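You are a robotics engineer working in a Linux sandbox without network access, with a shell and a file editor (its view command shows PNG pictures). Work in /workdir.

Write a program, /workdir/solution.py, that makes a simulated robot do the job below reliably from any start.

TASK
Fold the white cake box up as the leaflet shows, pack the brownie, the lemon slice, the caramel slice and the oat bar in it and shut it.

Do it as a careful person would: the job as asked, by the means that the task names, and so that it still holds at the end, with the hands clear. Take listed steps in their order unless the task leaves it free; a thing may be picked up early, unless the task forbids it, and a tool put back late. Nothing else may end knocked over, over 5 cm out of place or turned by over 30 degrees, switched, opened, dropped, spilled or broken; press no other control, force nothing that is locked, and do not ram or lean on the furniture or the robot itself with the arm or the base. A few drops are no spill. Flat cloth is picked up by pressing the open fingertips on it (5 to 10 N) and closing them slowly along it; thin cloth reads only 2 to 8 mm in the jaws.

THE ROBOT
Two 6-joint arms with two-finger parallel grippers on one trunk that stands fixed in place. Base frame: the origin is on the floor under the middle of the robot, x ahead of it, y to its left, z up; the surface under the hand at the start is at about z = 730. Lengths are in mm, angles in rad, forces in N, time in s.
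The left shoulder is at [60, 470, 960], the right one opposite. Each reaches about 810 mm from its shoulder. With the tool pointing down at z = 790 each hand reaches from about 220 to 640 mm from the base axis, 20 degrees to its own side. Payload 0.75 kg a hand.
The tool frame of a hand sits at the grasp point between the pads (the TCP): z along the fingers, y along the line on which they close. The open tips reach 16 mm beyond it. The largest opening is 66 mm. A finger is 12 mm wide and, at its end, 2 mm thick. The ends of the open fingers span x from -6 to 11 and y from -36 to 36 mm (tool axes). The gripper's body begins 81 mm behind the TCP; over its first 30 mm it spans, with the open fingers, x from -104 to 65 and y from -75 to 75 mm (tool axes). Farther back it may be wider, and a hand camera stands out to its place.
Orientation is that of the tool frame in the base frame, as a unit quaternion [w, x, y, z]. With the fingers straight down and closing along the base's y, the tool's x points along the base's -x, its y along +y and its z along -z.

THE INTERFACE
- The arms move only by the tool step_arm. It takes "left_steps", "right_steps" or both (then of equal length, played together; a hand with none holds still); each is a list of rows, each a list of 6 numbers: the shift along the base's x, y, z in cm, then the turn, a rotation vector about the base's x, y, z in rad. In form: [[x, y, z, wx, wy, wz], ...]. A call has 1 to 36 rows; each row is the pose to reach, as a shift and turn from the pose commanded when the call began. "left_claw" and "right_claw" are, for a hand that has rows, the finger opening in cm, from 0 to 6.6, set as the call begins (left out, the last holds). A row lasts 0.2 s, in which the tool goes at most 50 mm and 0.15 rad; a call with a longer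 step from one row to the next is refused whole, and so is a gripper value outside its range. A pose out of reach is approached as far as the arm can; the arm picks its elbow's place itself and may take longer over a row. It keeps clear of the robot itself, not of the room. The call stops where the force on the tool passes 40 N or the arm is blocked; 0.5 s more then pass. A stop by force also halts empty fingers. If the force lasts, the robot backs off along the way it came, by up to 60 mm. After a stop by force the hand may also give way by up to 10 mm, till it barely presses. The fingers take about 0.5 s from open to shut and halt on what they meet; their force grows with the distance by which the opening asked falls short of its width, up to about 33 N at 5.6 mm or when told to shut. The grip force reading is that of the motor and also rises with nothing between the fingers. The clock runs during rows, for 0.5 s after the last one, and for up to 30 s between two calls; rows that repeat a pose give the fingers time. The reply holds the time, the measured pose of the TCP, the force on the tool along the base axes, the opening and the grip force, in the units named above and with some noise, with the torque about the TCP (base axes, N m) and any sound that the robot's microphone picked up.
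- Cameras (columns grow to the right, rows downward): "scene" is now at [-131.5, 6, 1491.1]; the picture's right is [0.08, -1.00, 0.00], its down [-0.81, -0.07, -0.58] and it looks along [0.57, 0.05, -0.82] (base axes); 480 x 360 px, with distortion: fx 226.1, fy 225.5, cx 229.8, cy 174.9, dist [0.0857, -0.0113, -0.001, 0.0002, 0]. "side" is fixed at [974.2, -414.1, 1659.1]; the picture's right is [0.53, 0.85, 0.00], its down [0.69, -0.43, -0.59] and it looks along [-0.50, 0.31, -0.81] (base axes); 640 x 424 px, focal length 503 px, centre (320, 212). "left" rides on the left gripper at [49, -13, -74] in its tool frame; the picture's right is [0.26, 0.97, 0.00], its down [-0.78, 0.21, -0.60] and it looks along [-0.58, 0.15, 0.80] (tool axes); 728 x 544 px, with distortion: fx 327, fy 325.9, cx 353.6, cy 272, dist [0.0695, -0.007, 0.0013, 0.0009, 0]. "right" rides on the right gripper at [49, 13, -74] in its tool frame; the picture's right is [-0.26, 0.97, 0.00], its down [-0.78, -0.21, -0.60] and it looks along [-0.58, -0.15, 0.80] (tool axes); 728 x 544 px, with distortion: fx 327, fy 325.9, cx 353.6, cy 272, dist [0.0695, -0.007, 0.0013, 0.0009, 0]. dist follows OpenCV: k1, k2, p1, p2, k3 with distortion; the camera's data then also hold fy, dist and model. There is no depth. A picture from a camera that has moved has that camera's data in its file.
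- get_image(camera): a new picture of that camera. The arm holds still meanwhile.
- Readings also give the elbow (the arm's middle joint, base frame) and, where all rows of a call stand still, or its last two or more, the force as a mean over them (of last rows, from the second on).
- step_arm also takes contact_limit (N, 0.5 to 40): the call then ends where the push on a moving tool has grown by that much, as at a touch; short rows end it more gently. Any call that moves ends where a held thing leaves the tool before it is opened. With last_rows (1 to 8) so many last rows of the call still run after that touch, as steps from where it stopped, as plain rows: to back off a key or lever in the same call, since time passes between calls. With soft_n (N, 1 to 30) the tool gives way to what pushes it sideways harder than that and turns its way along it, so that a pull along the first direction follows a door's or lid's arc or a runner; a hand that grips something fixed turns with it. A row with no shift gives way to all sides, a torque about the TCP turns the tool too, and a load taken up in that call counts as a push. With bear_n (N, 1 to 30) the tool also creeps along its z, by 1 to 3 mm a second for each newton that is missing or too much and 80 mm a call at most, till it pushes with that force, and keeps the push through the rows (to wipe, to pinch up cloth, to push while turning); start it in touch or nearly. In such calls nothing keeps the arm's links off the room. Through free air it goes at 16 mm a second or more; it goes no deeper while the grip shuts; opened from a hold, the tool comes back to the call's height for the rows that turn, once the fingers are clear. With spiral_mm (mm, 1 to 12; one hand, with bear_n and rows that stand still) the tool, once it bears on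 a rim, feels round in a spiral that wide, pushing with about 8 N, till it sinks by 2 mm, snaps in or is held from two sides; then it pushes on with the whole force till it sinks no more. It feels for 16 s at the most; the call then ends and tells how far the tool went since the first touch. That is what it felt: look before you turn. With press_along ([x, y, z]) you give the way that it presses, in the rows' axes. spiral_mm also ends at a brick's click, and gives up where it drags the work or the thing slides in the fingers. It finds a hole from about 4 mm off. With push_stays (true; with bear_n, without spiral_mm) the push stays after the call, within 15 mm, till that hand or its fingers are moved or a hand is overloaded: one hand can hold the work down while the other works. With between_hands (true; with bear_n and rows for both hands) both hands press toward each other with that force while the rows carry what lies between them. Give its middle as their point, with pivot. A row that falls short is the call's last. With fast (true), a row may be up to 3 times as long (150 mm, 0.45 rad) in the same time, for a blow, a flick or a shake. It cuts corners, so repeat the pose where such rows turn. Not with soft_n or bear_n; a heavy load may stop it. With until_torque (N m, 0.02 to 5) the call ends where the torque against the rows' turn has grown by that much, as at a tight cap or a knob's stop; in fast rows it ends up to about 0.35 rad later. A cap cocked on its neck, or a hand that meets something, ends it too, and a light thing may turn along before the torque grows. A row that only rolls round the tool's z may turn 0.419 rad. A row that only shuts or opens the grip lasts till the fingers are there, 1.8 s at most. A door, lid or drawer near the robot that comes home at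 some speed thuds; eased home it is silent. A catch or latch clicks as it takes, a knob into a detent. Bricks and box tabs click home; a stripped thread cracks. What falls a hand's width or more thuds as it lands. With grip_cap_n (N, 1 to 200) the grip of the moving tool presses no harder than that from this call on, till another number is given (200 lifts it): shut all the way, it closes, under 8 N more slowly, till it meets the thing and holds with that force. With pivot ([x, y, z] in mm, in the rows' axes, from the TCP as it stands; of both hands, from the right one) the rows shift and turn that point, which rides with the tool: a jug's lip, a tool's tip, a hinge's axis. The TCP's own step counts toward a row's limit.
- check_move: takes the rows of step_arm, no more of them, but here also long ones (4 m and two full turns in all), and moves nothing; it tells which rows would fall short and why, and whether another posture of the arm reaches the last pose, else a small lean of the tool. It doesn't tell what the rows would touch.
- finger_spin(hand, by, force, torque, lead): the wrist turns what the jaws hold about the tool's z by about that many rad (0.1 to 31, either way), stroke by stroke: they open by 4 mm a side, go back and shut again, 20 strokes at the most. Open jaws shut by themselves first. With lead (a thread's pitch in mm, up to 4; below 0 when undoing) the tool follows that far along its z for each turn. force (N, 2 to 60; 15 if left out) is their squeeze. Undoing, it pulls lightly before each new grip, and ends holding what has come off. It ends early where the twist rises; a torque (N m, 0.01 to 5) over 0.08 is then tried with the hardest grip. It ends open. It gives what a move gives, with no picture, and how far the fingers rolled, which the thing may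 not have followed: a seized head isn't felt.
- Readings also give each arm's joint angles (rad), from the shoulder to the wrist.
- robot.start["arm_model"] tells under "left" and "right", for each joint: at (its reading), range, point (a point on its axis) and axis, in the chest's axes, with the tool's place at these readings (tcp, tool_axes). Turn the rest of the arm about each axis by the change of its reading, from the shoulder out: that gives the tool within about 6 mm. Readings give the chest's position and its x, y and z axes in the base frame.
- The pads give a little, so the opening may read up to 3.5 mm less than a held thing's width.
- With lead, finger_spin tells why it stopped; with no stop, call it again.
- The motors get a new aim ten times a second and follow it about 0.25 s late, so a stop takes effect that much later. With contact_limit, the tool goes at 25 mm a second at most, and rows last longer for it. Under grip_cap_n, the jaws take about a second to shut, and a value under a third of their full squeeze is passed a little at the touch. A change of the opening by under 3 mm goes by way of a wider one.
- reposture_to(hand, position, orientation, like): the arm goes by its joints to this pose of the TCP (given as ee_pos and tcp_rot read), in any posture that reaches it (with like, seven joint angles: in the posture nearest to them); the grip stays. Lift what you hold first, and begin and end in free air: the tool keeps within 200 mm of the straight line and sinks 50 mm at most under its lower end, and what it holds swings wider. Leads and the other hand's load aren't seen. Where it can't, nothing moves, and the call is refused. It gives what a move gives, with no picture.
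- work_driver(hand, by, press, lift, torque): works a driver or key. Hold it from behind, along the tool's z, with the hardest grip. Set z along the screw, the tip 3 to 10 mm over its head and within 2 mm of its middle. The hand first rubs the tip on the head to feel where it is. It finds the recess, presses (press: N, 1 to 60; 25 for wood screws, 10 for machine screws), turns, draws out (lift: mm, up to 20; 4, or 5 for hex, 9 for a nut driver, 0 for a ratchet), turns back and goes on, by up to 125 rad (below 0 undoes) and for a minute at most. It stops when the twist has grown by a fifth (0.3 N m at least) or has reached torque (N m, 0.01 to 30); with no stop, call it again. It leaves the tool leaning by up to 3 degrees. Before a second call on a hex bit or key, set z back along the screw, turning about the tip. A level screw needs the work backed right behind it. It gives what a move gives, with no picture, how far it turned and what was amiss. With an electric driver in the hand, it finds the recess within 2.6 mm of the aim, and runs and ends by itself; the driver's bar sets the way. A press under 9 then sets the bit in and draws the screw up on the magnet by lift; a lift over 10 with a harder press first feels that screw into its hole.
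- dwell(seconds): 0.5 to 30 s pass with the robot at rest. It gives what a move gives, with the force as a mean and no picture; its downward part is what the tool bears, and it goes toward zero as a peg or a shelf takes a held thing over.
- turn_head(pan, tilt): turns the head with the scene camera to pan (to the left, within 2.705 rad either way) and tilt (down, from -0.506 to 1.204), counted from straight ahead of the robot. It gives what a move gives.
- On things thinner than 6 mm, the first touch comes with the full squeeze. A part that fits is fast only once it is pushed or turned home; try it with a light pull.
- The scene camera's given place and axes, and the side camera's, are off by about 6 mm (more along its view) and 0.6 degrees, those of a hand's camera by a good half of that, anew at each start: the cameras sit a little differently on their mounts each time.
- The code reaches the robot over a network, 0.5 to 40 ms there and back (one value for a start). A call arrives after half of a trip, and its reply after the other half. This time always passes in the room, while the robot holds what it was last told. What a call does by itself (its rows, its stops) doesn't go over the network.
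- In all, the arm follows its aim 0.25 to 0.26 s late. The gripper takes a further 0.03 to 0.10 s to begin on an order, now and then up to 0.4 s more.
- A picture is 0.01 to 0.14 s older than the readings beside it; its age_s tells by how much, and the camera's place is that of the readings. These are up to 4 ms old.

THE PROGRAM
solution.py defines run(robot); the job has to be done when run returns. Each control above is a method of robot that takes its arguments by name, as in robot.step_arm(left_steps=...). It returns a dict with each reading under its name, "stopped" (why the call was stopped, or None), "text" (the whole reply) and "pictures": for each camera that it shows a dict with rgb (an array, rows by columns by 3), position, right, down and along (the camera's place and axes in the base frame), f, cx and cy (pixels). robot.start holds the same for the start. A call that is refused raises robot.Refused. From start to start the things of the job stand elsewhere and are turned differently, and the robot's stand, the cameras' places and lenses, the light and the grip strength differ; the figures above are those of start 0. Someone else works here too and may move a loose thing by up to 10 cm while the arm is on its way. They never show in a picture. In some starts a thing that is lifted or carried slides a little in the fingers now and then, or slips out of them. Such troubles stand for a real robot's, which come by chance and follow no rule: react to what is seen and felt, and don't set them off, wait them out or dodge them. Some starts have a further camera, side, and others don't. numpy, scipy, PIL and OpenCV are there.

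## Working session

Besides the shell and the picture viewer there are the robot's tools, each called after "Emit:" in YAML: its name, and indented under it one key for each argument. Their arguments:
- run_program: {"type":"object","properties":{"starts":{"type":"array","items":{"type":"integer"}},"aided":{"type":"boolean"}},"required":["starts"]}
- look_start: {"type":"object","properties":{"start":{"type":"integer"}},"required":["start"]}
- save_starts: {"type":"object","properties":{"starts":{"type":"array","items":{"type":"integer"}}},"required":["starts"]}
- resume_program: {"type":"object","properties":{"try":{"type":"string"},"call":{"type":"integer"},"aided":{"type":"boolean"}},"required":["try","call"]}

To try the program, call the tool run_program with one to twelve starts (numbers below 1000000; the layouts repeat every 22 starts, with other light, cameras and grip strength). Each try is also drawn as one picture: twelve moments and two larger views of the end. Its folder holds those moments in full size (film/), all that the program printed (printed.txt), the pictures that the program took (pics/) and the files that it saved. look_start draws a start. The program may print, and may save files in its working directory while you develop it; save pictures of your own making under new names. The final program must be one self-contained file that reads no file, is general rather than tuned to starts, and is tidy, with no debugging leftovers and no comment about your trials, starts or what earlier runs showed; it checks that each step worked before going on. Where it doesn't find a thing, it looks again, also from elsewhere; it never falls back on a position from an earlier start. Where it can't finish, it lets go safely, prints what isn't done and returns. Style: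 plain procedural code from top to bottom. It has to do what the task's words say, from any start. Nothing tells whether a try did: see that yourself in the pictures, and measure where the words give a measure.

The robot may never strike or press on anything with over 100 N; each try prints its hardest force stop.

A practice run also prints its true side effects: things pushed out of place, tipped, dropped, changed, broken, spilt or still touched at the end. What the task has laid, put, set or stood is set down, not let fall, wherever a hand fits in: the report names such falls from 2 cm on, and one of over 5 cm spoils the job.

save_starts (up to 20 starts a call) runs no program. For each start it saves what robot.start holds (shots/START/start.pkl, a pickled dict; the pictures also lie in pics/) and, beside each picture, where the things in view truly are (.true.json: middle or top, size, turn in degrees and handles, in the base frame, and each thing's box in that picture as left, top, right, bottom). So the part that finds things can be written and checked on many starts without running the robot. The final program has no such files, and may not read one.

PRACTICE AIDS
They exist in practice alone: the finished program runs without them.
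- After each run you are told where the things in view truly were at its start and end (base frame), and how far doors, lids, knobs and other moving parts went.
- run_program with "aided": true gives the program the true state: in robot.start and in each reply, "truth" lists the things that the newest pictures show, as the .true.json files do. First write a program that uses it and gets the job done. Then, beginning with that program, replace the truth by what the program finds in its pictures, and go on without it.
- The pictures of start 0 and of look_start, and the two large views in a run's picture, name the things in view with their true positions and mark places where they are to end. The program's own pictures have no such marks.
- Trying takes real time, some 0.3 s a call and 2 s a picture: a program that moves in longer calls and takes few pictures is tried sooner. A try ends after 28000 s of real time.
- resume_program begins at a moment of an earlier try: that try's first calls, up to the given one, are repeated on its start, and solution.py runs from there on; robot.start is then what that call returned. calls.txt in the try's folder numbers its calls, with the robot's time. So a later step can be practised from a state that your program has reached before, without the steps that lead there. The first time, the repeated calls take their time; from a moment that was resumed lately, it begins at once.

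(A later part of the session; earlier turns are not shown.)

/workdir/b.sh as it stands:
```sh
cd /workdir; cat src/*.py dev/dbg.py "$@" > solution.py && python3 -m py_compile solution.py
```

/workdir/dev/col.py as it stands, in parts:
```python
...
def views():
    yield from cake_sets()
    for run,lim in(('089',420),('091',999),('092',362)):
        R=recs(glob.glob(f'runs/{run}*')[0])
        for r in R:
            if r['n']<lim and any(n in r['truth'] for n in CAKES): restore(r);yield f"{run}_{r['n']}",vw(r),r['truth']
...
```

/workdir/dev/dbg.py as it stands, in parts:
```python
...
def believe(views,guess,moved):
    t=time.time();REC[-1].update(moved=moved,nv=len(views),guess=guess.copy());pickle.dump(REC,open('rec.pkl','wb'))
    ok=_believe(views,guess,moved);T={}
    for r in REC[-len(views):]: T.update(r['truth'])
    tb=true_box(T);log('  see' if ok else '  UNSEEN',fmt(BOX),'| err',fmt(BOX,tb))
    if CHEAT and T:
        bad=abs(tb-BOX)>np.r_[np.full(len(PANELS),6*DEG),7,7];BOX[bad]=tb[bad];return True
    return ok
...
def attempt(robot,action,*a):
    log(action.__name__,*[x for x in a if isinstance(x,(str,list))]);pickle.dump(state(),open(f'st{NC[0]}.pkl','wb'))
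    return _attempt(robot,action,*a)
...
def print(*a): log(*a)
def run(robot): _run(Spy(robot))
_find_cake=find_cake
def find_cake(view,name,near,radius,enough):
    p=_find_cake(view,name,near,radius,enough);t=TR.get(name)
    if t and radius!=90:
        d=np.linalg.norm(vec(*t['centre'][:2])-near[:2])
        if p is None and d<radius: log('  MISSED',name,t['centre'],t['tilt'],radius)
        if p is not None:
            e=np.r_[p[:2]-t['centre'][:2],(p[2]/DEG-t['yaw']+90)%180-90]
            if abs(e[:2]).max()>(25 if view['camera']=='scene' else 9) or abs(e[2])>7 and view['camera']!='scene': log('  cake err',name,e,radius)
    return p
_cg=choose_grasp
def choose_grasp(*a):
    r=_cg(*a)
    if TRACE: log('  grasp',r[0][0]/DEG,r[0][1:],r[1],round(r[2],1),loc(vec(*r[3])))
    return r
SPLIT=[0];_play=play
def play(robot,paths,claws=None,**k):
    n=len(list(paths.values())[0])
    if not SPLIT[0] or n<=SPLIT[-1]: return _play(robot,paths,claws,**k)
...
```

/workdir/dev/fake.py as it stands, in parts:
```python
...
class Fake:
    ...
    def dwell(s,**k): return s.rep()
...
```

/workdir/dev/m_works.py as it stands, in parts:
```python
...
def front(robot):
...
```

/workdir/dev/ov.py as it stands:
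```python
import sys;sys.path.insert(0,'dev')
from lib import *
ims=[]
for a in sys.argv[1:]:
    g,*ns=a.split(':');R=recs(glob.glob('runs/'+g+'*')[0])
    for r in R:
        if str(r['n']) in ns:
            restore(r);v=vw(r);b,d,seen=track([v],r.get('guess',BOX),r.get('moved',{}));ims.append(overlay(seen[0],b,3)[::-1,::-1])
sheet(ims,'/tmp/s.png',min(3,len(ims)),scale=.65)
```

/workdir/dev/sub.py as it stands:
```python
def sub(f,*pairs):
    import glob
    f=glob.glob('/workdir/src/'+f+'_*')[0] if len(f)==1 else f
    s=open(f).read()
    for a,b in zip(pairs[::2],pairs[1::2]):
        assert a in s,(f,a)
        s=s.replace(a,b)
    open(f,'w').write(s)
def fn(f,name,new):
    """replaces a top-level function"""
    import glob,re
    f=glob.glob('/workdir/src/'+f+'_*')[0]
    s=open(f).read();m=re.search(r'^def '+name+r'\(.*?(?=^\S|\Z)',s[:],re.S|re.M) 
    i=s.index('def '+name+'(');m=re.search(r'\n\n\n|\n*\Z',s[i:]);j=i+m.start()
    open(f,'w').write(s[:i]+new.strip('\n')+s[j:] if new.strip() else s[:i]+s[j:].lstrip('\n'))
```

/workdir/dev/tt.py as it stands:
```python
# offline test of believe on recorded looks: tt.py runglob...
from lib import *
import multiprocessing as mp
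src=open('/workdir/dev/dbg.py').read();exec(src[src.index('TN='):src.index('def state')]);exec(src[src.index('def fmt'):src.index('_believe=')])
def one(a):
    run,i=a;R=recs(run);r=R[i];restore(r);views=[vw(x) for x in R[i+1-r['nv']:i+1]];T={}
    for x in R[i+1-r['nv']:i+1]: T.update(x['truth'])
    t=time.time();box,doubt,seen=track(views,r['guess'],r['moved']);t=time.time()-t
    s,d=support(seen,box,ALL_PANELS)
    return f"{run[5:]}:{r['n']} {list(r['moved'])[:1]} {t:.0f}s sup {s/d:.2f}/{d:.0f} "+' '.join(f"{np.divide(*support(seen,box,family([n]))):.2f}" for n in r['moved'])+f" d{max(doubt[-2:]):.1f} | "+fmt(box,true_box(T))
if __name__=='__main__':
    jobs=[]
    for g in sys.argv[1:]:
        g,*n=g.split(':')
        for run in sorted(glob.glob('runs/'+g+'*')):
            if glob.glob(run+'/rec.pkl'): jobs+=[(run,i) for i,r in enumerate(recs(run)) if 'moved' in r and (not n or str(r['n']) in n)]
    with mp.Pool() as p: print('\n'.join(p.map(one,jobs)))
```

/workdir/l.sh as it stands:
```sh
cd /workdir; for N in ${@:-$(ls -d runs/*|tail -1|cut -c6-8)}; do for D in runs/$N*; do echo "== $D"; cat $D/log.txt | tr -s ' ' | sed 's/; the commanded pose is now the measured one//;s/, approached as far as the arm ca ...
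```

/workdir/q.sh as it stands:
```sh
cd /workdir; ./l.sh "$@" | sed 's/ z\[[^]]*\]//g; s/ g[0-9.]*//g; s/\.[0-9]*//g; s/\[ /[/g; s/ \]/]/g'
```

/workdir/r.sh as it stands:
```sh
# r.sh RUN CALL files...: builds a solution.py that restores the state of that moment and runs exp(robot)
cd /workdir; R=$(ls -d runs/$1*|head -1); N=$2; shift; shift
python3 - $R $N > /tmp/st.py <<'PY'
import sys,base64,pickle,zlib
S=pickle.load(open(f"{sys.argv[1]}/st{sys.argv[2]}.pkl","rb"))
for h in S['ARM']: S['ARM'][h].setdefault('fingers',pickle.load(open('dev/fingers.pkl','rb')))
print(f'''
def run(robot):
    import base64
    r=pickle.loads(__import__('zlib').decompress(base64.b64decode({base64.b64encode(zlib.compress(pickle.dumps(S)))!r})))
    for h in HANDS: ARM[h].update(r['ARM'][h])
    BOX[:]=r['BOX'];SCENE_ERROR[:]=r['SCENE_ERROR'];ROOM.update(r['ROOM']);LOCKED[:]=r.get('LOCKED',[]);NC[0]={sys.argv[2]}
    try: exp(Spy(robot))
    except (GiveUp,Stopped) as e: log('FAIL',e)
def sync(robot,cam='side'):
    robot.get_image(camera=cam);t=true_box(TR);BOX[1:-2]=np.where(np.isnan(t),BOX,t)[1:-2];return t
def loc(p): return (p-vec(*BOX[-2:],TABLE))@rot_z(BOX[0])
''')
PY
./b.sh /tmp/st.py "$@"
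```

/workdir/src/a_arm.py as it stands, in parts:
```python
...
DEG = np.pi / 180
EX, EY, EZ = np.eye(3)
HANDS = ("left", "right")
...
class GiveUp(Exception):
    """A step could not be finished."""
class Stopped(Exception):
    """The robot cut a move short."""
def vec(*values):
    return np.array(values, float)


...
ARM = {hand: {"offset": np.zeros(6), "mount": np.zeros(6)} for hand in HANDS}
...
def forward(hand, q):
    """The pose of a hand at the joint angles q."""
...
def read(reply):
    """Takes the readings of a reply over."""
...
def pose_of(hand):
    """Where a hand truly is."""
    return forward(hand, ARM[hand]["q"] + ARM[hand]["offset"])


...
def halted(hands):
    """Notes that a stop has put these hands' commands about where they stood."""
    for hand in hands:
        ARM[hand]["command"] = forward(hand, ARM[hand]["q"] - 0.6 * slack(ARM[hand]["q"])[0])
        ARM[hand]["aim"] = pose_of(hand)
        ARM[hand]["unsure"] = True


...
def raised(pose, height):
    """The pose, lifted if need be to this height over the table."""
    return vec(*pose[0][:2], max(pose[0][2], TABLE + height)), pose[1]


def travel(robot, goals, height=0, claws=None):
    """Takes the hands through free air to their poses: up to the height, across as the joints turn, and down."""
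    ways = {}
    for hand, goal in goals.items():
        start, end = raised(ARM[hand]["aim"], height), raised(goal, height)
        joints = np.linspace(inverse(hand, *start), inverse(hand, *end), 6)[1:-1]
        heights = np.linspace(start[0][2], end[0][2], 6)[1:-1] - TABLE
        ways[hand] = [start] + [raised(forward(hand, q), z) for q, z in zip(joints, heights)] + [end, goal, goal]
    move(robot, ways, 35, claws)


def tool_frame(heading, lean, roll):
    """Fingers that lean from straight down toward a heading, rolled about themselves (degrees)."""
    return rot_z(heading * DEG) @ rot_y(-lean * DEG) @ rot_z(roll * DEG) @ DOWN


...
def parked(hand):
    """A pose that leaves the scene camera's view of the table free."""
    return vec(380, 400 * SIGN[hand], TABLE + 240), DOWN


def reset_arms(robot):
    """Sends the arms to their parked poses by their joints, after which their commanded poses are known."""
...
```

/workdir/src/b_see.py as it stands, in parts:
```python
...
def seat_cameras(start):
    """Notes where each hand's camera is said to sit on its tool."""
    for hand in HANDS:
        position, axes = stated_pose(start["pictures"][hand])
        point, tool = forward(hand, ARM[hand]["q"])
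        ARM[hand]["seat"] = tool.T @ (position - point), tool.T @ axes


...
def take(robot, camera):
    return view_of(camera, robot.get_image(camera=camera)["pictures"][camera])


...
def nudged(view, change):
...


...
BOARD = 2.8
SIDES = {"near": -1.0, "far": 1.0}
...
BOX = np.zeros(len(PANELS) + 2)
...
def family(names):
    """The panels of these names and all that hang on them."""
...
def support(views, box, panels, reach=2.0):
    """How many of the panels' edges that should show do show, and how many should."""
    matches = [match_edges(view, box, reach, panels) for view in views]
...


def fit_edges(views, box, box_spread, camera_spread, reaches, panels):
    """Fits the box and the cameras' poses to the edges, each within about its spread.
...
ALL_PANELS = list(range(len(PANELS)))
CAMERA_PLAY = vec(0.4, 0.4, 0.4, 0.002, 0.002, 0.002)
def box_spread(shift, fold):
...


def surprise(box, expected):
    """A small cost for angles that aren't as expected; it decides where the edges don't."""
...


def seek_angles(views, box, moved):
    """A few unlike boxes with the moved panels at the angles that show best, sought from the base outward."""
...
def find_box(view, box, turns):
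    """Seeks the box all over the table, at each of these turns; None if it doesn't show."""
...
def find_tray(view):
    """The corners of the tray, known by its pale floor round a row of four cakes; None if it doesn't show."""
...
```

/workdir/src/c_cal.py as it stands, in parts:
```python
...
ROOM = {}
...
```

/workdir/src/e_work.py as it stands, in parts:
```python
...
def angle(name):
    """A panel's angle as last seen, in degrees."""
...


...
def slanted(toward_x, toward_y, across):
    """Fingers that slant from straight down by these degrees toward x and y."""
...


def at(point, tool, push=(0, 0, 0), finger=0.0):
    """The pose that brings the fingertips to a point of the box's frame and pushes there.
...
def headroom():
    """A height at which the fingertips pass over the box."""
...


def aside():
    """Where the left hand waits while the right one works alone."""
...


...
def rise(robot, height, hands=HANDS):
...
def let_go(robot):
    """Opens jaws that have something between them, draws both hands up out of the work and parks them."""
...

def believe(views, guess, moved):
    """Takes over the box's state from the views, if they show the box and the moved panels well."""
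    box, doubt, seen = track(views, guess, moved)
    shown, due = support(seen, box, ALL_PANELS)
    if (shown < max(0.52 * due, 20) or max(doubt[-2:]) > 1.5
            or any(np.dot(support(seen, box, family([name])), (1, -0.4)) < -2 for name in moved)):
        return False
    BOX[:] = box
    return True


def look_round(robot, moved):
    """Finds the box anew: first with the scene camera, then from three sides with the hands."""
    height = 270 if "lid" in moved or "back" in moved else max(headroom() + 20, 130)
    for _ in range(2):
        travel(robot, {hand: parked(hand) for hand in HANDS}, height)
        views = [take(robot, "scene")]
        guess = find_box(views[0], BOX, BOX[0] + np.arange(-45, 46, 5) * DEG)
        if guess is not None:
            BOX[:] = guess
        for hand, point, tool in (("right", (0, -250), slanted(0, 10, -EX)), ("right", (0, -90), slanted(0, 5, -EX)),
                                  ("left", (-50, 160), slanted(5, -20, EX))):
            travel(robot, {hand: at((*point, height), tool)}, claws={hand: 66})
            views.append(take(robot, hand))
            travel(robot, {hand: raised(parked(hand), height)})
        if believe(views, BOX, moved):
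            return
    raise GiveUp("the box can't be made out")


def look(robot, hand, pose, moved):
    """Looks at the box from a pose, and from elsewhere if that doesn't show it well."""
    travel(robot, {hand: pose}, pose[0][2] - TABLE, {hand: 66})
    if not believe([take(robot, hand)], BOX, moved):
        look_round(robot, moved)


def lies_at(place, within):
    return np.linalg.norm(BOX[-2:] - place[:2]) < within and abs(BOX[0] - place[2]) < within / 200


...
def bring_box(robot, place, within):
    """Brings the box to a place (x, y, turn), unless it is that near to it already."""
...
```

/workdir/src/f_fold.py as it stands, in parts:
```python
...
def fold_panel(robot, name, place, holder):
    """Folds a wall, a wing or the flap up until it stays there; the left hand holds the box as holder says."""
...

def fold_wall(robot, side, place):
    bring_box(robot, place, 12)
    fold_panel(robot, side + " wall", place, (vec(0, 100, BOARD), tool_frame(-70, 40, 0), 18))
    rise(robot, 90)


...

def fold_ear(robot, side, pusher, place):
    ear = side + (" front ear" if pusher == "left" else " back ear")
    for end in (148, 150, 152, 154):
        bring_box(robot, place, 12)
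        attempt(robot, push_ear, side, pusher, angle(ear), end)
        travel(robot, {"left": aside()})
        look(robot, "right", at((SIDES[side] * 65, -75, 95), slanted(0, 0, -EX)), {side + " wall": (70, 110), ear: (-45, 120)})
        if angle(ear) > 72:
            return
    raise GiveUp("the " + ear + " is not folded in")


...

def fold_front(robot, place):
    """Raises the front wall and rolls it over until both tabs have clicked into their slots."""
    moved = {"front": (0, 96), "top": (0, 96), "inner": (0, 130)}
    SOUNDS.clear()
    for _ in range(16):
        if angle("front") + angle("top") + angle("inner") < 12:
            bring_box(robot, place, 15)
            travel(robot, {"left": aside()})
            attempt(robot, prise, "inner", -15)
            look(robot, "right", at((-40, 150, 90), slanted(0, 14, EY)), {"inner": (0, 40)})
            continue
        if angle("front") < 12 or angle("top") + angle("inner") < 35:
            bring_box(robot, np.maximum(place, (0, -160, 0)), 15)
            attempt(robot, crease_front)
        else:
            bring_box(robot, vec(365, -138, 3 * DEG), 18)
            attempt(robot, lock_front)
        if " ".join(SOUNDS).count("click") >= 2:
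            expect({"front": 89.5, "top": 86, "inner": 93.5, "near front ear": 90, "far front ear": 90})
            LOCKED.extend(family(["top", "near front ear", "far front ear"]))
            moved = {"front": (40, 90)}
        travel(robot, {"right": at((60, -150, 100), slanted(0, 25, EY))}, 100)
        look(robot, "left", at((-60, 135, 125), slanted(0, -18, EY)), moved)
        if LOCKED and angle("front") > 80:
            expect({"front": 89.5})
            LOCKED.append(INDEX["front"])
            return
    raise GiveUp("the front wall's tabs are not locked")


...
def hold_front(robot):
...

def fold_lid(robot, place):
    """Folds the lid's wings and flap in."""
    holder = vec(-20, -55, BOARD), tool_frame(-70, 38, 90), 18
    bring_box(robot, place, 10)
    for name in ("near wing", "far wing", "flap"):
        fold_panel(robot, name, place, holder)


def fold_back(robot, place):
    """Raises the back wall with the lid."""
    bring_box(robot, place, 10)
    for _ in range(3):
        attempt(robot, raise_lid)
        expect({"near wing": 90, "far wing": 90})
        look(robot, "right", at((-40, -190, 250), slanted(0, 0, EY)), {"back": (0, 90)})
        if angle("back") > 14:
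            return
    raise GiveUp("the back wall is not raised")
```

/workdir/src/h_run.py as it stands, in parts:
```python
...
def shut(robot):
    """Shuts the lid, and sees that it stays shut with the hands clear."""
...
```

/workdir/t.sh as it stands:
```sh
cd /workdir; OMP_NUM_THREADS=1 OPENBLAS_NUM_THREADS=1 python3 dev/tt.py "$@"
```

```bash
cd /workdir && ./q.sh | paste - - 
```

```text
== runs/122_start238	482: l [376 93 130] w0 F[-2 3 2]
483: B90 L70 Fl62 y-31 l:w0 r:w65	484: l [376 86 126] w0 F[-4 3 2]
485: B90 L71 Fl62 y-31 l:w0 r:w66	486: l [376 80 124] w0 F[-4 3 2]
487: B90 L73 Fl62 y-31 l:w0 r:w66	488: l [376 74 119] w0 F[-4 3 4]
489: B90 L73 Fl62 y-31 l:w0 r:w65	490: l [377 66 116] w0 F[-4 4 2]
491: B90 L74 Fl62 y-32 l:w0 r:w65	492: l [376 66 108] w0 F[-1 1 3]
493: B90 L74 Fl62 y-32 l:w0 r:w66	494: l [377 65 103] w0 F[-4 1 3]
495: B90 L74 Fl62 y-32 l:w0 r:w66	496: l [377 63 96] w0 F[-3 2 4]
497: B90 L74 Fl62 y-32 l:w0 r:w65	498: l [376 60 90] w0 F[-3 4 3]
499: B90 L74 Fl62 y-32 l:w0 r:w65	500: l [375 54 86] w0 F[-3 3 3]
501: B90 L75 Fl62 y-32 l:w0 r:w66	502: l [374 47 82] w0 F[-3 3 3]
503: B90 L77 Fl62 y-32 l:w0 r:w65	504: l [375 42 81] w0 F[-3 5 4]
505: B88 L82 Fl62 y-32 l:w0 r:w66	506: l [369 30 81] w0 F[-3 3 3]
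507: B90 L82 Fl61 y-32 l:w0 r:w66	508: l [371 29 81] w0 F[-4 3 2]
509: B90 L82 Fl61 y-32 l:w0 r:w66	509: FAIL enough
```

```bash
cd /workdir && python3 - <<'E'
import sys;sys.path.insert(0,'dev')
from sub import *
fn('h','lower_lid','''
def ray(fold):
    """The way that a panel of the lid's side leads when it has turned this far from lying flat."""
    return vec(0, -np.cos(fold * DEG), np.sin(fold * DEG))


def behind(back, lid, gap=0, down=0, onward=0, beyond=0, opening=66):
    """A pose of the right hand against the outside of the lid.

    From halfway on one fingertip pins the box at the lid's crease, and the other sets the lid's angle.
    """
    reach = np.interp(back + lid, (70, 135), (145, 73)) + beyond
    point = vec(0, -86.5, BOARD / 2) + 51.1 * ray(back) + reach * ray(back + lid) + (BOARD / 2 + gap) * ray(back + lid - 90)
    lean = np.interp(back + lid, (25, 60, 90, 150, 190), (45, 60, 60, 30, -10))
    return at(point - opening / 2 * ray(180 - lean), slanted(0, lean, EY), (0, onward, -down))


def before(y, z, lean, force=0):
    """A pose of the left hand at the middle of the box's front."""
    return at((0, y, z), tool_frame(-90, lean, 90), -force * EY)


def tuck_flap(robot):
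    """Bends the flap down by its edge with the left hand, then bears on its face and leads it in behind the front wall."""
    def on_flap(lid, flap, reach, lean, force, below=0):
        point = vec(0, -86.5, 52.5) + 163.7 * ray(90 + lid) + reach * ray(90 + lid + flap) + 3 * ray(lid + flap)
        return before(point[1], point[2] - below, lean, force)

    move(robot, {"left": [before(76, 54, 50), before(78, 60, 50), before(125, 70, 50), before(125, 90, 10)]}, 15)
    move(robot, {"left": [on_flap(60, 58, 46, 10, 0, 24), on_flap(60, 78, 44, 10, 2, 22), on_flap(60, 98, 43, 10, 3, 18),
                          on_flap(62, 104, 32, 12, 4), on_flap(70, 112, 32, 45, 6)],
                 "right": [behind(90, lid, 0, down, onward)
                           for lid, down, onward in ((60, 9, 2), (60, 12, 3), (60, 13, 4), (62, 14, 5), (70, 14, 5))]}, 4)
    move(robot, {"right": [behind(90, fold, 0, 14, 5) for fold in (76, 83)],
                 "left": [on_flap(76, 110, 25, 45, 6), on_flap(82, 101, 15, 45, 6)]}, 3)
    move(robot, {"left": [before(90, 63, 45), before(140, 66, 45)], "right": [behind(90, 84, 0, 14, 2)]}, 8)


def lower_lid(robot):
    """Swings the lid over with the right hand, tucks its flap in and presses it home."""
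    back, lid = angle("back"), min(angle("lid"), 55)
    hold_front(robot)
    travel(robot, {"right": behind(back, lid, 25, beyond=35, opening=0)}, headroom(), {"right": 0})
    move(robot, {"right": [behind(fold, lid, gap, opening=0) for fold, gap in np.linspace((back, 18), (90, 0), 12)]}, 15)
    move(robot, {"right": [behind(90, lid)] * 2}, 35, {"right": 66})
    move(robot, {"right": [behind(90, fold) for fold in np.linspace(lid, 60, 12)] + [behind(90, 60, 0, 9, 2)] * 2}, 8)
    tuck_flap(robot)
    move(robot, {"right": [behind(90, fold, 0, 15, 2) for fold in range(84, 93)]})
    robot.dwell(seconds=10)
    move(robot, {"right": [behind(90, 90), behind(90, 90, 80, beyond=-60), behind(90, 90, 150, beyond=-120)],
                 "left": [before(140, 120, 45)]}, 8)
''')
E
cat > dev/e2.py <<'E'
def exp(robot):
    global move
    _m=move;n=[0]
    def move(robot,ways,step=25.0,*a,**k):
        if step==4 and len(ways)==2: WATCH[0]='B L Fl y';TRACE.append('left');SPLIT[:]=[4,4]
        if step==8 and len(ways)==2: SPLIT[:]=[0]
        _m(robot,ways,step,*a,**k)
    lower_lid(robot)
E
./r.sh 104_start238 473 dev/e2.py
```

```text
(no output)
```

Emit:
resume_program:
  try: "104_start238"
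  call: 473
  aided: true

```text
start 238: the program ran to its end; ended at 1273 s after 32 calls; force stops 0; side effects: none; picture: runs/123_start238/film.png
truly, at the start (base frame, mm): white cake box middle [422.0, -206.0, 731.0], turned -174.0 degrees; brownie middle [382.0, 136.0, 746.0], turned -92.0 degrees; white cake box inside top [422.0, -207.0, 733.0], turned -174.0 degrees; lemon slice middle [454.0, 137.0, 744.0], turned -97.0 degrees; caramel slice middle [526.0, 133.0, 745.0], turned -99.0 degrees; oat bar middle [597.0, 120.0, 745.0], turned -93.0 degrees; small steel tray middle [490.0, 131.0, 735.0], turned -95.0 degrees; chimney biscuit middle [568.0, 378.0, 766.0], turned -90.0 degrees; white cake box right front ear middle [283.0, -108.0, 731.0], turned to -0.0 degrees (shut 90.0, open 0.0); forked tree biscuit middle [616.0, 378.0, 776.0], turned -90.0 degrees; white cake box inner wall middle [403.0, -37.0, 731.0], turned to -0.0 degrees (shut 90.0, open 0.0); white cake box wall top middle [406.0, -65.0, 731.0], turned to -0.0 degrees (shut 90.0, open 0.0); white cake box front wall middle [410.0, -94.0, 731.0], turned to -0.0 degrees (shut 90.0, open 0.0); white cake box right side middle [295.0, -220.0, 731.0], turned to 0.0 degrees (shut 90.0, open 0.0); fence biscuit middle [568.0, 463.0, 760.0], turned -90.0 degrees; forked tree biscuit middle [664.0, 378.0, 776.0], turned -90.0 degrees
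truly, at the end (base frame, mm): white cake box middle [377.0, -30.0, 731.0], turned -180.0 degrees; brownie middle [431.0, 16.0, 745.0], turned -90.0 degrees; white cake box inside top [377.0, -32.0, 733.0], turned -180.0 degrees; lemon slice middle [379.0, -70.0, 743.0], turned -90.0 degrees; caramel slice middle [325.0, -69.0, 744.0], turned -90.0 degrees; oat bar middle [377.0, 2.0, 744.0], turned -90.0 degrees; white cake box wall top middle [377.0, 53.0, 783.0], turned to 90.2 degrees (shut 90.0, open 0.0); white cake box front wall middle [377.0, 57.0, 757.0], turned to 89.4 degrees (shut 90.0, open 0.0); white cake box inner wall middle [377.0, 49.0, 757.0], turned to 89.0 degrees (shut 90.0, open 0.0); white cake box lid flap middle [377.0, 45.0, 755.0], turned to 86.2 degrees (shut 90.0, open 0.0); small steel tray middle [490.0, 131.0, 735.0], turned -95.0 degrees; white cake box lid middle [377.0, -37.0, 779.0], turned to 93.7 degrees (shut 90.0, open 0.0); white cake box back wall middle [377.0, -118.0, 757.0], turned to 88.4 degrees (shut 90.0, open 0.0); white cake box left lid wing middle [474.0, -34.0, 760.0], turned to 89.4 degrees (shut 90.0, open 0.0); white cake box left side middle [479.0, -30.0, 757.0], turned to 89.6 degrees (shut 90.0, open 0.0); white cake box right lid wing middle [280.0, -34.0, 760.0], turned to 90.8 degrees (shut 90.0, open 0.0)
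truly, parts that move: white cake box right front ear turns from 90 (shut) to 0 (open) degrees: -0 at the start, -0 to -0 on the way, -0 at the end; white cake box inner wall turns from 90 (shut) to 0 (open) degrees: -0 at the start, -0 to 89 on the way, 89 at the end; white cake box wall top turns from 90 (shut) to 0 (open) degrees: -0 at the start, -0 to 90.4 on the way, 90.2 at the end; white cake box front wall turns from 90 (shut) to 0 (open) degrees: -0 at the start, -0 to 89.9 on the way, 89.4 at the end; white cake box right side turns from 90 (shut) to 0 (open) degrees: 0 at the start, 0 to 89.3 on the way, 89.3 at the end; white cake box lid flap turns from 90 (shut) to 0 (open) degrees: 62.1 at the start, 61.9 to 116.2 on the way, 86.2 at the end; white cake box left side turns from 90 (shut) to 0 (open) degrees: 89.3 at the start, 89.3 to 89.6 on the way, 89.6 at the end; white cake box right back ear turns from 90 (shut) to 0 (open) degrees: 86.3 at the start, 86.3 to 90.8 on the way, 90.8 at the end
```

```bash
cd /workdir && ./q.sh | tail -n +2 | sed 's/ l:w.*//' | paste - - 
```

```text
481: l [376 77 91] w0 F[-5 6 0]	482: B90 L63 Fl62 y-31
483: l [376 62 89] w0 F[-4 7 1]	484: B90 L64 Fl67 y-31
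485: l [376 50 82] w0 F[-5 8 0]	486: B90 L63 Fl88 y-32
487: l [376 39 82] w0 F[2 -0 -3]	488: B90 L60 Fl103 y-31
489: l [374 35 94] w0 F[0 2 -4]	490: B90 L61 Fl106 y-31
491: l [373 33 90] w0 F[6 -4 -0]	492: B90 L64 Fl111 y-31
493: l [372 33 78] w0 F[0 1 2]	494: B90 L69 Fl115 y-31
495: l [371 36 67] w0 F[1 0 3]	496: B90 L75 Fl116 y-31
497: l [372 43 60] w0 F[0 2 1]	498: B90 L82 Fl106 y-31
499: l [375 108 64] w0 F[5 -2 -4]	500: B90 L84 Fl95 y-31
501: l [375 108 64] w0 F[4 -2 -4]	502: B89 L93 Fl87 y-31 r:w66
503: l [375 109 65] w0 F[3 -2 -3]	504: l [377 107 121] w0 F[0 -0 -3]
505: B88 L94 Fl86 y-30	
```

```bash
cd /workdir && cat src/g_pack.py src/d_cake.py; sed -n '/^def calibrate/,$p' src/c_cal.py
```

```text
# ---------------------------------------------------------------- packing

# The cakes are soft: the jaws close by no more than this on them.
SQUEEZE = 7.0


def obstacles(cakes):
    """The walls and these cakes as blocks: the foot's middle, the turn, and half length, half width and height."""
    walls = [((0, 83), (104, 6, 54)), ((-101.6, 0), (2, 88, 53)), ((101.6, 0), (2, 88, 53)),
             ((-72, -84), (30, 2, 51)), ((72, -84), (30, 2, 51))]
    return ([(at((*spot, 0), DOWN)[0], BOX[0], size) for spot, size in walls]
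            + [(vec(*pose[:2], CAKE_FLOOR), pose[2], CAKES[name][0] / (2, 2, 1)) for name, pose in cakes.items()])


def clearance(points, blocks):
    return min((abs((points - foot) @ rot_z(turn)) - size).max(axis=1).min() for foot, turn, size in blocks)


def hand_outline(point, tool, opening):
    """Points on the outside of the fingers and the camera."""
    fingers = [(x * (6 + 0.22 * up), y * (opening / 2 + 2 + 0.35 * up), -up)
               for x in (1, -1) for y in (1, -1) for up in range(0, 61, 10)]
    return point + np.array(fingers + [(x, y, -77) for x in (40, 62) for y in (-40, 0, 40)]) @ tool.T


def grasp_pose(spot, heading, lean, tilt=0.0):
    """The left hand round a cake, leaning along it and tilted across it (degrees).

    A hand that leans far takes the cake short of its middle.
    """
    tool = rot_z(heading) @ rot(EX * tilt * DEG) @ tool_frame(0, lean, 0)
    short = rot_z(heading) @ EX * np.interp(lean, (27, 36), (0, 6))
    return vec(*spot[:2], CAKE_FLOOR + 11 + 15 * abs(tool[2, 1])) + 7 * tool[:, 2] - short, tool


def reach_cost(point, tool):
    """A cost that rises as the left elbow straightens and as the shoulder nears its stop."""
    shoulder = inverse("left", point, tool)[1] - ARM["left"]["offset"][1]
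    return 3 * max(stretch("left", point, tool) - 584, 0) + (100 * max(shoulder - 1.15, 0)) ** 2


def choose_place(name, heading, lean, width, packed):
    """The cost and the spot of the best of six places in the box for a cake that is held so."""
    size = CAKES[name][0]
    length = size[0] + size[1] - width
    rim = np.array([(x * width, y * length, 5) for x in (-0.5, 0, 0.5) for y in (-0.5, -0.2, 0.2, 0.5)])
    choices = []
    for x, y in itertools.product((-50, 4, 56), (65 - length / 2, length / 2 - 74)):
        spot = at((x, y, 0), DOWN)[0]
        pose = grasp_pose(spot, heading, lean)
        points = np.r_[hand_outline(*pose, width + 8), spot + rim @ rot_z(-BOX[0])]
        choices.append((reach_cost(*pose) - 8 * min(clearance(points, obstacles(packed)), 6), *spot))
    return min(choices)[0], min(choices)[1:]


def choose_grasp(name, pose, others, packed):
    """How to hold a cake (heading, lean, tilt), the width that is gripped, the room round it, and where it goes."""
    blocks, choices = obstacles(others), []
    for across, lean in itertools.product((0, 1), range(0, 40, 3)):
        width = CAKES[name][0][1 - across]
        if width > 56:
            continue
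        place_cost, spot = choose_place(name, BOX[0] - np.pi / 2, lean, width, packed)
        for heading, tilt in itertools.product(pose[2] + (across + vec(0, 2)) * np.pi / 2, range(-16, 17, 2)):
            point, tool = grasp_pose(pose, heading, lean, tilt)
            q = inverse("left", point, tool)
            if 0.3 < q[4] < 2.1 and abs(q[5]) < 2.6:
                room = min(clearance(hand_outline(point, tool, width), blocks), 20)
                cost = (place_cost + reach_cost(point, tool) + (abs(tilt) + 6) * (1 + 2 * across)
                        + 0.4 * lean + 5 * abs(q[5]) - 5 * min(room, 12) + max(250 - (point - 150 * tool[:, 2])[0], 0))
                choices.append((cost, (heading, lean, tilt), width, room, spot))
    return min(choices)[1:]


def view_from_above(robot, spot, height):
    """A steep view of a spot of the table from the left hand's camera."""
    away = vec(*spot[:2], 0) - SHOULDER["left"] * vec(1, 1, 0)
    point = vec(*spot[:2], TABLE + height) - unit(away) * max(np.linalg.norm(away) - 530, 15)
    travel(robot, {"left": (point, tool_frame(np.arctan2(away[1], away[0]) / DEG, 0, 0))}, 110, {"left": 66})
    return take(robot, "left")


def seek_cake(robot, name):
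    """Finds a cake, and those that lie next to it."""
    middle = ROOM["tray"].mean(axis=0)
    spot = ROOM.get(name, middle)
    for radius, height in ((190, 130), (190, 180), (320, 130), (320, 200), (0, 150)):
        view = view_from_above(robot, spot, height)
        pose = find_cake(view, name, spot, 110, 0.75)
        if pose is not None:
            others = {other: find_cake(view, other, pose, 90, 0.6) for other in CAKES if other != name}
            return pose, {other: seen for other, seen in others.items() if seen is not None}
        travel(robot, {"left": parked("left")})
        spot = find_cake(take(robot, "scene"), name, middle, radius, 0.4)
        spot = middle if spot is None else spot
    raise GiveUp("the " + name + " is not to be seen")


def carrying_way(start, end, heading, lean, tilt):
    """The poses that take a cake from one spot to another: low, but over the other cakes and the walls."""
    bearings = [np.arctan2(spot[1] - SHOULDER["left"][1], spot[0] - SHOULDER["left"][0]) for spot in (start, end)]
    headings = bearings + wrap(vec(heading, BOX[0] - np.pi / 2) - bearings)
    way = []
    for x, y, turn, slant in np.linspace((*start[:2], headings[0], tilt), (*end[:2], headings[1], 0), 16):
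        point, tool = grasp_pose((x, y), turn, lean, slant)
        outside = (abs(vec(x - BOX[-2], y - BOX[-1], 0) @ rot_z(BOX[0])) - (104, 88, 0)).max()
        way.append((point + EZ * np.interp(outside, (55, 85), (60, 33)), tool))
    return way


def move_cake(robot, name, pose, others, packed):
    """Picks a cake up with the left hand and sets it down in the box, unless it is found to have been moved."""
    for back, radius in (((10, 0, -80), 14), ((0, 0, -40), 5)):
        grasp, width, room, spot = choose_grasp(name, pose, others, packed)
        point, tool = grasp_pose(pose, *grasp)
        travel(robot, {"left": (point + tool @ back, tool)}, claws={"left": 66})
        pose = find_cake(take(robot, "left"), name, pose, radius, 0.7)
        if pose is None:
            return
        ROOM[name] = pose
    if room < 2:
        raise GiveUp("there is no room for the fingers round the " + name)
    point, tool = grasp_pose(pose, *grasp)
    move(robot, {"left": [(point - 34 * tool[:, 2], tool)] * 2 + [(point, tool)] * 2}, 8,
         {"left": min(66, width + 1.5 * max(room, 5))})
    move(robot, {"left": [(point, tool)] * 4}, claws={"left": width + 4}, grip_cap_n=5)
    move(robot, {"left": [(point, tool)] * 6}, claws={"left": width - SQUEEZE})
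    goal = grasp_pose(spot, BOX[0] - np.pi / 2, grasp[1])
    goal = vec(*goal[0][:2], point[2] - 0.5), goal[1]
    way = carrying_way(pose, spot, *grasp)
    for stage, step in ((way[:1], 10), (way[1:], 25), ([goal] * 3, 10)):
        move(robot, {"left": stage}, step, carrying=True)
        if ARM["left"]["grip"] < 1:
            raise Stopped("the " + name + " is not in the fingers")
    move(robot, {"left": [goal] * 4}, claws={"left": width + 8}, grip_cap_n=200)
    move(robot, {"left": [raised(goal, 90)]}, 12)


def cakes_in_box(robot):
    """Looks into the box; gives the poses of the cakes that lie in it."""
    for _ in range(2):
        travel(robot, {"left": at((-20, 35, 130), slanted(3, -7, EX))}, 110, {"left": 66})
        view = take(robot, "left")
        if believe([view], BOX, {}):
            break
        look_round(robot, {})
    inside = {}
    for name in CAKES:
        pose = find_cake(view, name, BOX[-2:], 100, 0.55)
        if pose is not None and overhang(name, pose) < 25 and all(np.linalg.norm((pose - other)[:2]) > 20
                                                                  for other in inside.values()):
            inside[name] = pose
    return inside


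def overhang(name, pose):
    """How far a cake reaches out of the part of the box's floor that the wings and the flap leave free."""
    middle = vec(*(pose[:2] - BOX[-2:]), 0) @ rot_z(BOX[0]) + 6 * EY
    return (abs(middle) + abs(rot_z(pose[2] - BOX[0])) @ CAKES[name][0] / 2 - (93, 78, 99)).max()


def pack(robot):
    """Packs the cakes, the farthest first, until a look into the box shows all four."""
    travel(robot, {hand: parked(hand) for hand in HANDS}, 130)
    scene = take(robot, "scene")
    for name in CAKES:
        pose = find_cake(scene, name, ROOM["tray"].mean(axis=0), 190, 0.4)
        ROOM[name] = ROOM["tray"].mean(axis=0) if pose is None else pose
    for _ in range(14):
        inside = cakes_in_box(robot)
        missing = [name for name in CAKES if name not in inside or overhang(name, inside[name]) > 0]
        if not missing:
            return
        ROOM.update(inside)
        name = max(missing, key=lambda key: np.linalg.norm(ROOM[key][:2] - SHOULDER["left"][:2]) + 1000 * (key in inside))
        inside.pop(name, None)
        attempt(robot, move_cake, name, *seek_cake(robot, name), inside)
    raise GiveUp("not packed: " + ", ".join(missing))


# ---------------------------------------------------------------- seeing the cakes

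# Each cake's length, width and height, and its colours from matt to glossy. A colour is the
# logarithm of red, of green over red and of blue over red, less those of the table's wood.
CAKES = {"brownie": (vec(49, 39, 23), [(-1.5, 0.12, 0.46), (-0.92, -0.02, 0.26), (-0.88, 0.11, 0.43)]),
         "lemon slice": (vec(64, 38, 21), [(0.3, 0.07, -0.65), (0.3, 0.09, -0.3)]),
         "caramel slice": (vec(64, 38, 22), [(-0.6, -0.18, -0.06), (-0.48, -0.09, 0.1)]),
         "oat bar": (vec(73.5, 37, 22), [(0.07, -0.16, -0.4), (0.2, -0.11, -0.17)])}
OTHER_COLOURS = [(0, 0, 0), (-0.4, -0.02, -0.05), (0.1, 0.11, 0.3), (0.25, 0.22, 0.56), (-0.4, 0.24, 0.62)]
CAKE_FLOOR = TABLE + 3.5


def cake_edges(view, size, poses):
    """How plainly the picture shows the top and foot edges of a cake of this size at each pose (x, y, turn)."""
    outs = np.repeat([EX, EY, -EX, -EY], 7, axis=0)
    rim = (outs + np.cross(outs, EZ) * np.tile(np.linspace(-0.8, 0.8, 7), 4)[:, None]) * size / 2
    turns = Rotation.from_rotvec(-poses[:, 2:] * EZ).as_matrix()
    feet, outs = rim @ turns + np.c_[poses[:, :2], np.full(len(poses), CAKE_FLOOR)][:, None], outs @ turns
    sight = view["position"] - feet
    step = outs * (0.7 + np.linalg.norm(sight, axis=2, keepdims=True) / view["focal"][0])
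    plain = []
    for points in (feet + EZ * size[2], feet):
        inside, outside = (np.log(4 + np.array([sample(view["rgb"][..., c], pixels) for c in range(3)]))
                           for pixels in (project(view, points - step), project(view, points + step)))
        plain.append(np.tanh(np.linalg.norm(inside - outside, axis=0) / 0.5))
    facing = 0.5 * (np.sum(sight * outs, axis=2) > 0)
    return np.sum(plain[0] + facing * plain[1], axis=1) / np.sum(1 + facing, axis=1)


def find_cake(view, name, near, radius, enough):
    """A cake's x, y and turn, sought by its colour and shape within radius of near; None if it doesn't show."""
    size, colours = CAKES[name]
    span = np.arange(-radius - 60, radius + 61, 2.0)
    cells, top = np.dstack(np.meshgrid(span, span, 0, indexing="ij")), vec(*near[:2], CAKE_FLOOR + size[2])
    pixels = project(view, cells + top)
    rgb = np.dstack([sample(view["rgb"][..., c], pixels, view["wood"][c]) for c in range(3)])
    colour = np.log((cv2.medianBlur(rgb, 3) + 3) / view["wood"])
    colour[..., 1:] -= colour[..., :1]
    own, rival, other = (np.linalg.norm((colour[:, :, None] - known) / vec(0.3, 0.06, 0.14), axis=3).min(axis=2)
                         for known in (colours, sum((CAKES[key][1] for key in CAKES if key != name), []), OTHER_COLOURS))
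    like = np.float32(np.clip(1 + (rival - own) / 1.5, 0, 1) * (own < other))
    if view["camera"] in HANDS:
        like[sample(ARM[view["camera"]]["fingers"], pixels) > 0] = 0.2
    patch, sight = cells[abs(span) < 61][:, abs(span) < 61], view["position"] - top
    found = []
    for turn in np.arange(0, 180, 7.5) * DEG:
        layers = [(abs((patch - sight * depth / (sight[2] + depth)) @ rot_z(turn)) - size / 2)[..., :2].max(axis=2)
                  for depth in np.linspace(0, size[2], 3)]
        body, ring = layers[0] < 0, abs(np.min(layers, axis=0) - 6) < 4
        scores = cv2.filter2D(like, -1, body / body.sum() - ring / ring.sum()) * (np.linalg.norm(cells, axis=2) <= radius)
        found.append((scores.max(), *(near[:2] + cells.reshape(-1, 3)[scores.argmax(), :2]), turn))
    score, *pose = max(found)
    if score < enough:
        return None
    for step in (1.0, 0.3):
        poses = pose + np.array(list(itertools.product(range(-3, 4), repeat=3))) * vec(1, 1, 2 * DEG) * step
        pose = poses[cake_edges(view, size, poses).argmax()]
    return pose


def calibrate(robot):
    """Measures the errors of the arms and cameras against the flat blank."""
    for _ in range(3):
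        survey(robot)
        before, views, fingers = BOX.copy(), [], []
        for hand in HANDS:
            for pose in viewpoints(hand, 10):
                travel(robot, {hand: pose}, claws={hand: 66})
                views.append(take(robot, hand))
            travel(robot, {hand: parked(hand)})
            own = [view for view in views if view["camera"] == hand]
            fingers.append(finger_outline(own))
            ARM[hand]["fingers"] = np.uint8(np.mean([view["hidden"] for view in own], axis=0) > 0.6)
        scene = survey(robot)
        if np.linalg.norm(BOX[-2:] - before[-2:]) > 4 or abs(BOX[0] - before[0]) > DEG:
            continue
        for reaches in ((36, 26, 16, 10, 6, 4, 3), (12, 7, 4, 3)):
            sightings = [seen for seen in (sighting(view, reaches) for view in views) if seen]
            misses = solve_errors(sightings, fingers)
        good = [seen["camera"] for seen, miss in zip(sightings, misses) if miss < 2.5]
        for hand in HANDS:
            ARM[hand]["aim"] = pose_of(hand)
        if min(good.count(hand) for hand in HANDS) >= 5:
            change = fit_edges([scene], BOX, BOX * 0, 2 * MOUNT_SPREAD, (10, 6, 3, 2), ALL_PANELS)[2][0]
            SCENE_ERROR[:] += change
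            survey(robot)
            return
    raise GiveUp("the hands' cameras don't agree on where the blank lies")
```

```bash
cd /workdir && sed -n '/^def survey/,/^def /p' src/c_cal.py && python3 - <<'E'
import sys;sys.path.insert(0,'dev')
from sub import *
sub('a','''        ways[hand] = [start] + [raised(forward(hand, q), z) for q, z in zip(joints, heights)] + [end, goal, goal]
''','''        across = [raised(forward(hand, q), z) for q, z in zip(joints, heights)]
        ways[hand] = [ARM[hand]["aim"][:2], start] + across + [end, goal, goal]
''')
fn('b','track','''
def track(views, boxes, moved):
    """The box as the views show it, sought near these boxes.

    The panels that were worked on are given in moved, each with its least and greatest angle.
    """
    still = np.setdiff1d(ALL_PANELS, family(moved))
    fits = []
    for box, reaches in itertools.product(boxes, ((5, 3), (24, 16, 10, 6, 3))):
        start = fit_edges(views, box, box_spread(reaches[0] / 3, 2), CAMERA_PLAY * 0, reaches, still)[0]
        for guess in seek_angles(views, start, moved):
            guess, doubt, changes = fit_edges(views, guess, box_spread(3, 3), CAMERA_PLAY, (7, 4, 3), ALL_PANELS)
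            seen = [nudged(view, change) for view, change in zip(views, changes)]
            shown, due = support(seen, guess, ALL_PANELS)
            fits.append((shown - 0.35 * due - surprise(guess, box), guess, doubt, seen))
    return max(fits, key=lambda fit: fit[0])[1:]
''')
sub('e','def believe(views, guess, moved):','def believe(views, guesses, moved):','track(views, guess, moved)','track(views, guesses, moved)',
'''        views = [take(robot, "scene")]
        guess = find_box(views[0], BOX, BOX[0] + np.arange(-45, 46, 5) * DEG)
        if guess is not None:
            BOX[:] = guess
''','''        views, before = [take(robot, "scene")], BOX.copy()
        found = find_box(views[0], BOX, BOX[0] + np.arange(-45, 46, 5) * DEG)
        if found is not None:
            BOX[:] = found
''','believe(views, BOX, moved)','believe(views, [before, BOX], moved)','believe([take(robot, hand)], BOX, moved)','believe([take(robot, hand)], [BOX], moved)',
'''def lies_at(''','''def lane():
    """The y at which the blank, with its front wall flat, lies clear of the tray."""
    return np.clip(ROOM["tray"][:, 1].min() - 220, -175, -150)


def place_for(side):
    """Where the box has to lie (x, y, turn) for the hands to reach a side wall past the robot's body and the leaflet."""
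    return vec(np.clip(ROOM["depth"] - 170, 400, 416) - 36 * (side == "far"), lane(), 0)


def beside_tray():
    """Where the box is packed."""
    return vec(380, np.clip(ROOM["tray"][:, 1].min() - 112, -62, -47), 0)


def lies_at(''')
sub('g','believe([view], BOX, {})','believe([view], [BOX], {})',
'''    for stage, step in ((way[:1], 10), (way[1:], 25), ([goal] * 3, 10)):
        move(robot, {"left": stage}, step, carrying=True)
        if ARM["left"]["grip"] < 1:
            raise Stopped("the " + name + " is not in the fingers")
''','''    try:
        for stage, step in ((way[:1], 10), (way[1:], 25), ([goal] * 3, 10)):
            move(robot, {"left": stage}, step, carrying=True)
            if ARM["left"]["grip"] < 1:
                raise Stopped("the " + name + " is not in the fingers")
    except Stopped:
        if ARM["left"]["grip"] >= 1:
            reached = np.argmin([np.linalg.norm(stop[0] - pose_of("left")[0]) for stop in way])
            move(robot, {"left": way[reached::-1] + [(point, tool)] * 2}, 12)
        raise
''')
fn('f','fold_wall','''
def fold_walls(robot):
    for side in ("far", "near"):
        bring_box(robot, place_for(side), 12)
        fold_panel(robot, side + " wall", place_for(side), (vec(0, 100, BOARD), tool_frame(-70, 40, 0), 18))
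        rise(robot, 90)
''')
fn('f','fold_ear','''
def fold_ears(robot):
    """Folds the four ears in until they stay nearly square."""
    places = {"near": place_for("near"), "far": vec(352, lane(), 4 * DEG)}
    for side, (pusher, ear) in itertools.product(SIDES, (("right", " back ear"), ("left", " front ear"))):
        for end in (148, 150, 152, 154):
            if angle(side + ear) < 72:
                bring_box(robot, places[side], 12)
                attempt(robot, push_ear, side, pusher, angle(side + ear), end)
                travel(robot, {"left": aside()})
                look(robot, "right", at((SIDES[side] * 65, -75, 95), slanted(0, 0, -EX)),
                     {side + " wall": (70, 110), side + ear: (-45, 120)})
        if angle(side + ear) < 72:
            raise GiveUp("the " + side + ear + " is not folded in")
''')
sub('f','def fold_front(robot, place):','def fold_front(robot):','bring_box(robot, place, 15)','bring_box(robot, vec(352, lane(), 4 * DEG), 15)',
'np.maximum(place, (0, -160, 0))','vec(352, max(lane(), -160), 4 * DEG)',
'''def fold_lid(robot, place):
    """Folds the lid's wings and flap in."""
    holder = vec(-20, -55, BOARD), tool_frame(-70, 38, 90), 18
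''','''def fold_lid(robot):
    """Folds the lid's wings and flap in."""
    travel(robot, {hand: parked(hand) for hand in HANDS}, 130)
    tray = find_tray(take(robot, "scene"))
    ROOM["tray"] = ROOM["tray"] if tray is None else tray
    place, holder = beside_tray() + vec(26, -8, 0), (vec(-20, -55, BOARD), tool_frame(-70, 38, 90), 18)
''','def fold_back(robot, place):','def fold_back(robot):','''lid."""
    bring_box(robot, place, 10)''','''lid."""
    bring_box(robot, beside_tray(), 10)''')
fn('h','run','''
def run(robot):
    steps = [(calibrate, "finding the blank"), (fold_walls, "the side walls"), (fold_ears, "the ears"),
             (fold_front, "the front wall"), (fold_lid, "the lid's wings and flap"), (fold_back, "the back wall"),
             (pack, "packing the cakes"), (shut, "shutting the lid")]
    read(robot.start)
    seat_cameras(robot.start)
    halted(HANDS)
    try:
        reset_arms(robot)
        while steps:
            if not any(attempt(robot, steps[0][0]) for _ in range(3)):
                raise GiveUp("the arms are stopped again and again")
            steps.pop(0)
        print("The box is folded, packed and shut.")
    except (GiveUp, robot.Refused) as trouble:
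        print(f"Not finished: {trouble}. Not done: {', '.join(words for _, words in steps)}.")
        let_go(robot)
''')
sub('dev/dbg.py','guess=guess.copy()','guess=[g.copy() for g in guess]')
E
grep -n "guess" t.sh dev/ov.py dev/lib.py dev/fake.py | head; ./b.sh; python3 dev/fake.py 0 10 16 17 2>&1 | tail -30 | cut -c1-200
```

```text
def survey(robot):
    """Finds the blank, the tray and the free table with the scene camera; gives the view."""
    for pan, tilt in ((0.05, 0.9), (0.3, 0.8), (-0.25, 1.0)):
        read(robot.turn_head(pan=pan, tilt=tilt))
        view = take(robot, "scene")
        box = find_box(view, np.r_[BOX[:-2], 400, -100], np.arange(-90, 91, 5) * DEG)
        tray = find_tray(view)
        if box is not None and tray is not None:
            BOX[:] = box
            ROOM.update(tray=tray, depth=free_depth(view, box, tray))
            return view
    raise GiveUp("the blank or the tray of cakes is not to be seen")


def calibrate(robot):
dev/ov.py:8:            restore(r);v=vw(r);b,d,seen=track([v],r.get('guess',BOX),r.get('moved',{}));ims.append(overlay(seen[0],b,3)[::-1,::-1])
dev/fake.py:50:def believe(views,guess,moved):
Traceback (most recent call last):
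  File "/workdir/dev/fake.py", line 63, in <module>
    f=Fake(i);G['run'](f);print(i,'dry',f.n,f.rows,G['LOG'][-1])
              ~~~~~~~~^^^
  File "solution.py", line 1643, in run
    def run(robot): _run(Spy(robot))
                    ~~~~^^^^^^^^^^^^
  File "solution.py", line 1577, in run
    if not any(attempt(robot, steps[0][0]) for _ in range(3)):
           ~~~^^^^^^^^^^^^^^^^^^^^^^^^^^^^^^^^^^^^^^^^^^^^^^^
  File "solution.py", line 1577, in <genexpr>
    if not any(attempt(robot, steps[0][0]) for _ in range(3)):
               ~~~~~~~^^^^^^^^^^^^^^^^^^^^
  File "/workdir/dev/fake.py", line 47, in attempt
    action(robot,*a);LAST[0]=action.__name__
    ~~~~~~^^^^^^^^^^
  File "solution.py", line 1295, in fold_lid
    tray = find_tray(take(robot, "scene"))
  File "solution.py", line 626, in find_tray
    score, index, place = seek_shape(view, shapes)
                          ~~~~~~~~~~^^^^^^^^^^^^^^
  File "solution.py", line 594, in seek_shape
    pixels = project(view, GRID)
  File "solution.py", line 331, in project
    local = (points - view["position"]) @ view["axes"]
                      ~~~~^^^^^^^^^^^^
KeyError: 'position'
```

```bash
cd /workdir && cat t.sh; sed -n 28,62p dev/fake.py; cat dev/ov.py
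```

```text
cd /workdir; OMP_NUM_THREADS=1 OPENBLAS_NUM_THREADS=1 python3 dev/tt.py "$@"
    def reposture_to(s,hand,position,orientation,like):
        w,x,y,z=orientation;s.c[hand]=np.array(position),Rotation.from_quat([x,y,z,w]).as_matrix();s.chk(hand);return s.rep()
    def step_arm(s,**k):
        c0=dict(s.c)
        for h in HANDS:
            if h+'_claw' in k: s.w[h]=k[h+'_claw']*10;assert 0<=k[h+'_claw']<=6.6
        for i in range(max(len(k.get(h+'_steps',[])) for h in HANDS)):
            s.rows+=1
            for h in HANDS:
                if h+'_steps' in k: r=k[h+'_steps'][i];p,R=c0[h];s.c[h]=p+np.array(r[:3])*10,rot(r[3:])@R;s.chk(h)
            a,b=[BODY@s.c[h][1].T+s.c[h][0] for h in HANDS];d=cKDTree(a).query(b)[0].min()
            if d<30: note('gap',-d)
        return s.rep()
    def dwell(s,**k): return s.rep()
os.makedirs('/tmp/fk',exist_ok=True);os.chdir('/tmp/fk')
def seta(**k):
    for n,v in k.items(): BOX[INDEX[n.replace('_',' ')]]=v*DEG
LAST=[''];DONE={}
def attempt(robot,action,*a):
    action(robot,*a);LAST[0]=action.__name__
    if LAST[0]=='move_cake': DONE[a[0]]=vec(*ARM['left']['aim'][0][:2],np.pi/2*(robot.r.w['left']<55))
    return True
def believe(views,guess,moved):
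    a=LAST[0];LAST[0]=''
    for n in list(moved)[:1 if a in('prise','sweep') else 9]:
        v={'prise':20,'sweep':62 if n=='flap' else 92,'push_ear':88,'crease_front':{'front':25,'top':1,'inner':46}.get(n),'lock_front':90,'raise_lid':25,'lower_lid':90}.get(a)
        if v: BOX[INDEX[n]]=v*DEG
    if a=='lock_front': SOUNDS.append('click click')
    return True
for i in [int(x) for x in sys.argv[1:]] or [17]:
    T=truth(i);LAY[0]=i;DONE.clear();LOCKED.clear();BOX[:]=0;C={n:vec(*T[n]['centre'][:2],T[n]['yaw']*DEG) for n in CAKES}
    def calibrate(robot):
        BOX[0]=wrap((T['white cake box']['yaw']+180)*DEG);BOX[-2:]=T['white cake box']['centre'][:2];u=unit((C['oat bar']-C['brownie'])[:2]);n=vec(-u[1],u[0])
        ROOM.update(depth=600,tray=np.mean(list(C.values()),0)[:2]+np.array([a*150*u+b*62*n for a in(1,-1) for b in(1,-1)]))
    G.update(attempt=attempt,believe=believe,calibrate=calibrate,take=lambda r,c:r.rep(),find_box=lambda *a:None,find_cake=lambda v,n,*a:None if n in DONE else C[n],cakes_in_box=lambda r:(cakes_in_box(r),dict(DONE))[1])
import sys;sys.path.insert(0,'dev')
from lib import *
ims=[]
for a in sys.argv[1:]:
    g,*ns=a.split(':');R=recs(glob.glob('runs/'+g+'*')[0])
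    for r in R:
        if str(r['n']) in ns:
            restore(r);v=vw(r);b,d,seen=track([v],r.get('guess',BOX),r.get('moved',{}));ims.append(overlay(seen[0],b,3)[::-1,::-1])
sheet(ims,'/tmp/s.png',min(3,len(ims)),scale=.65)
```

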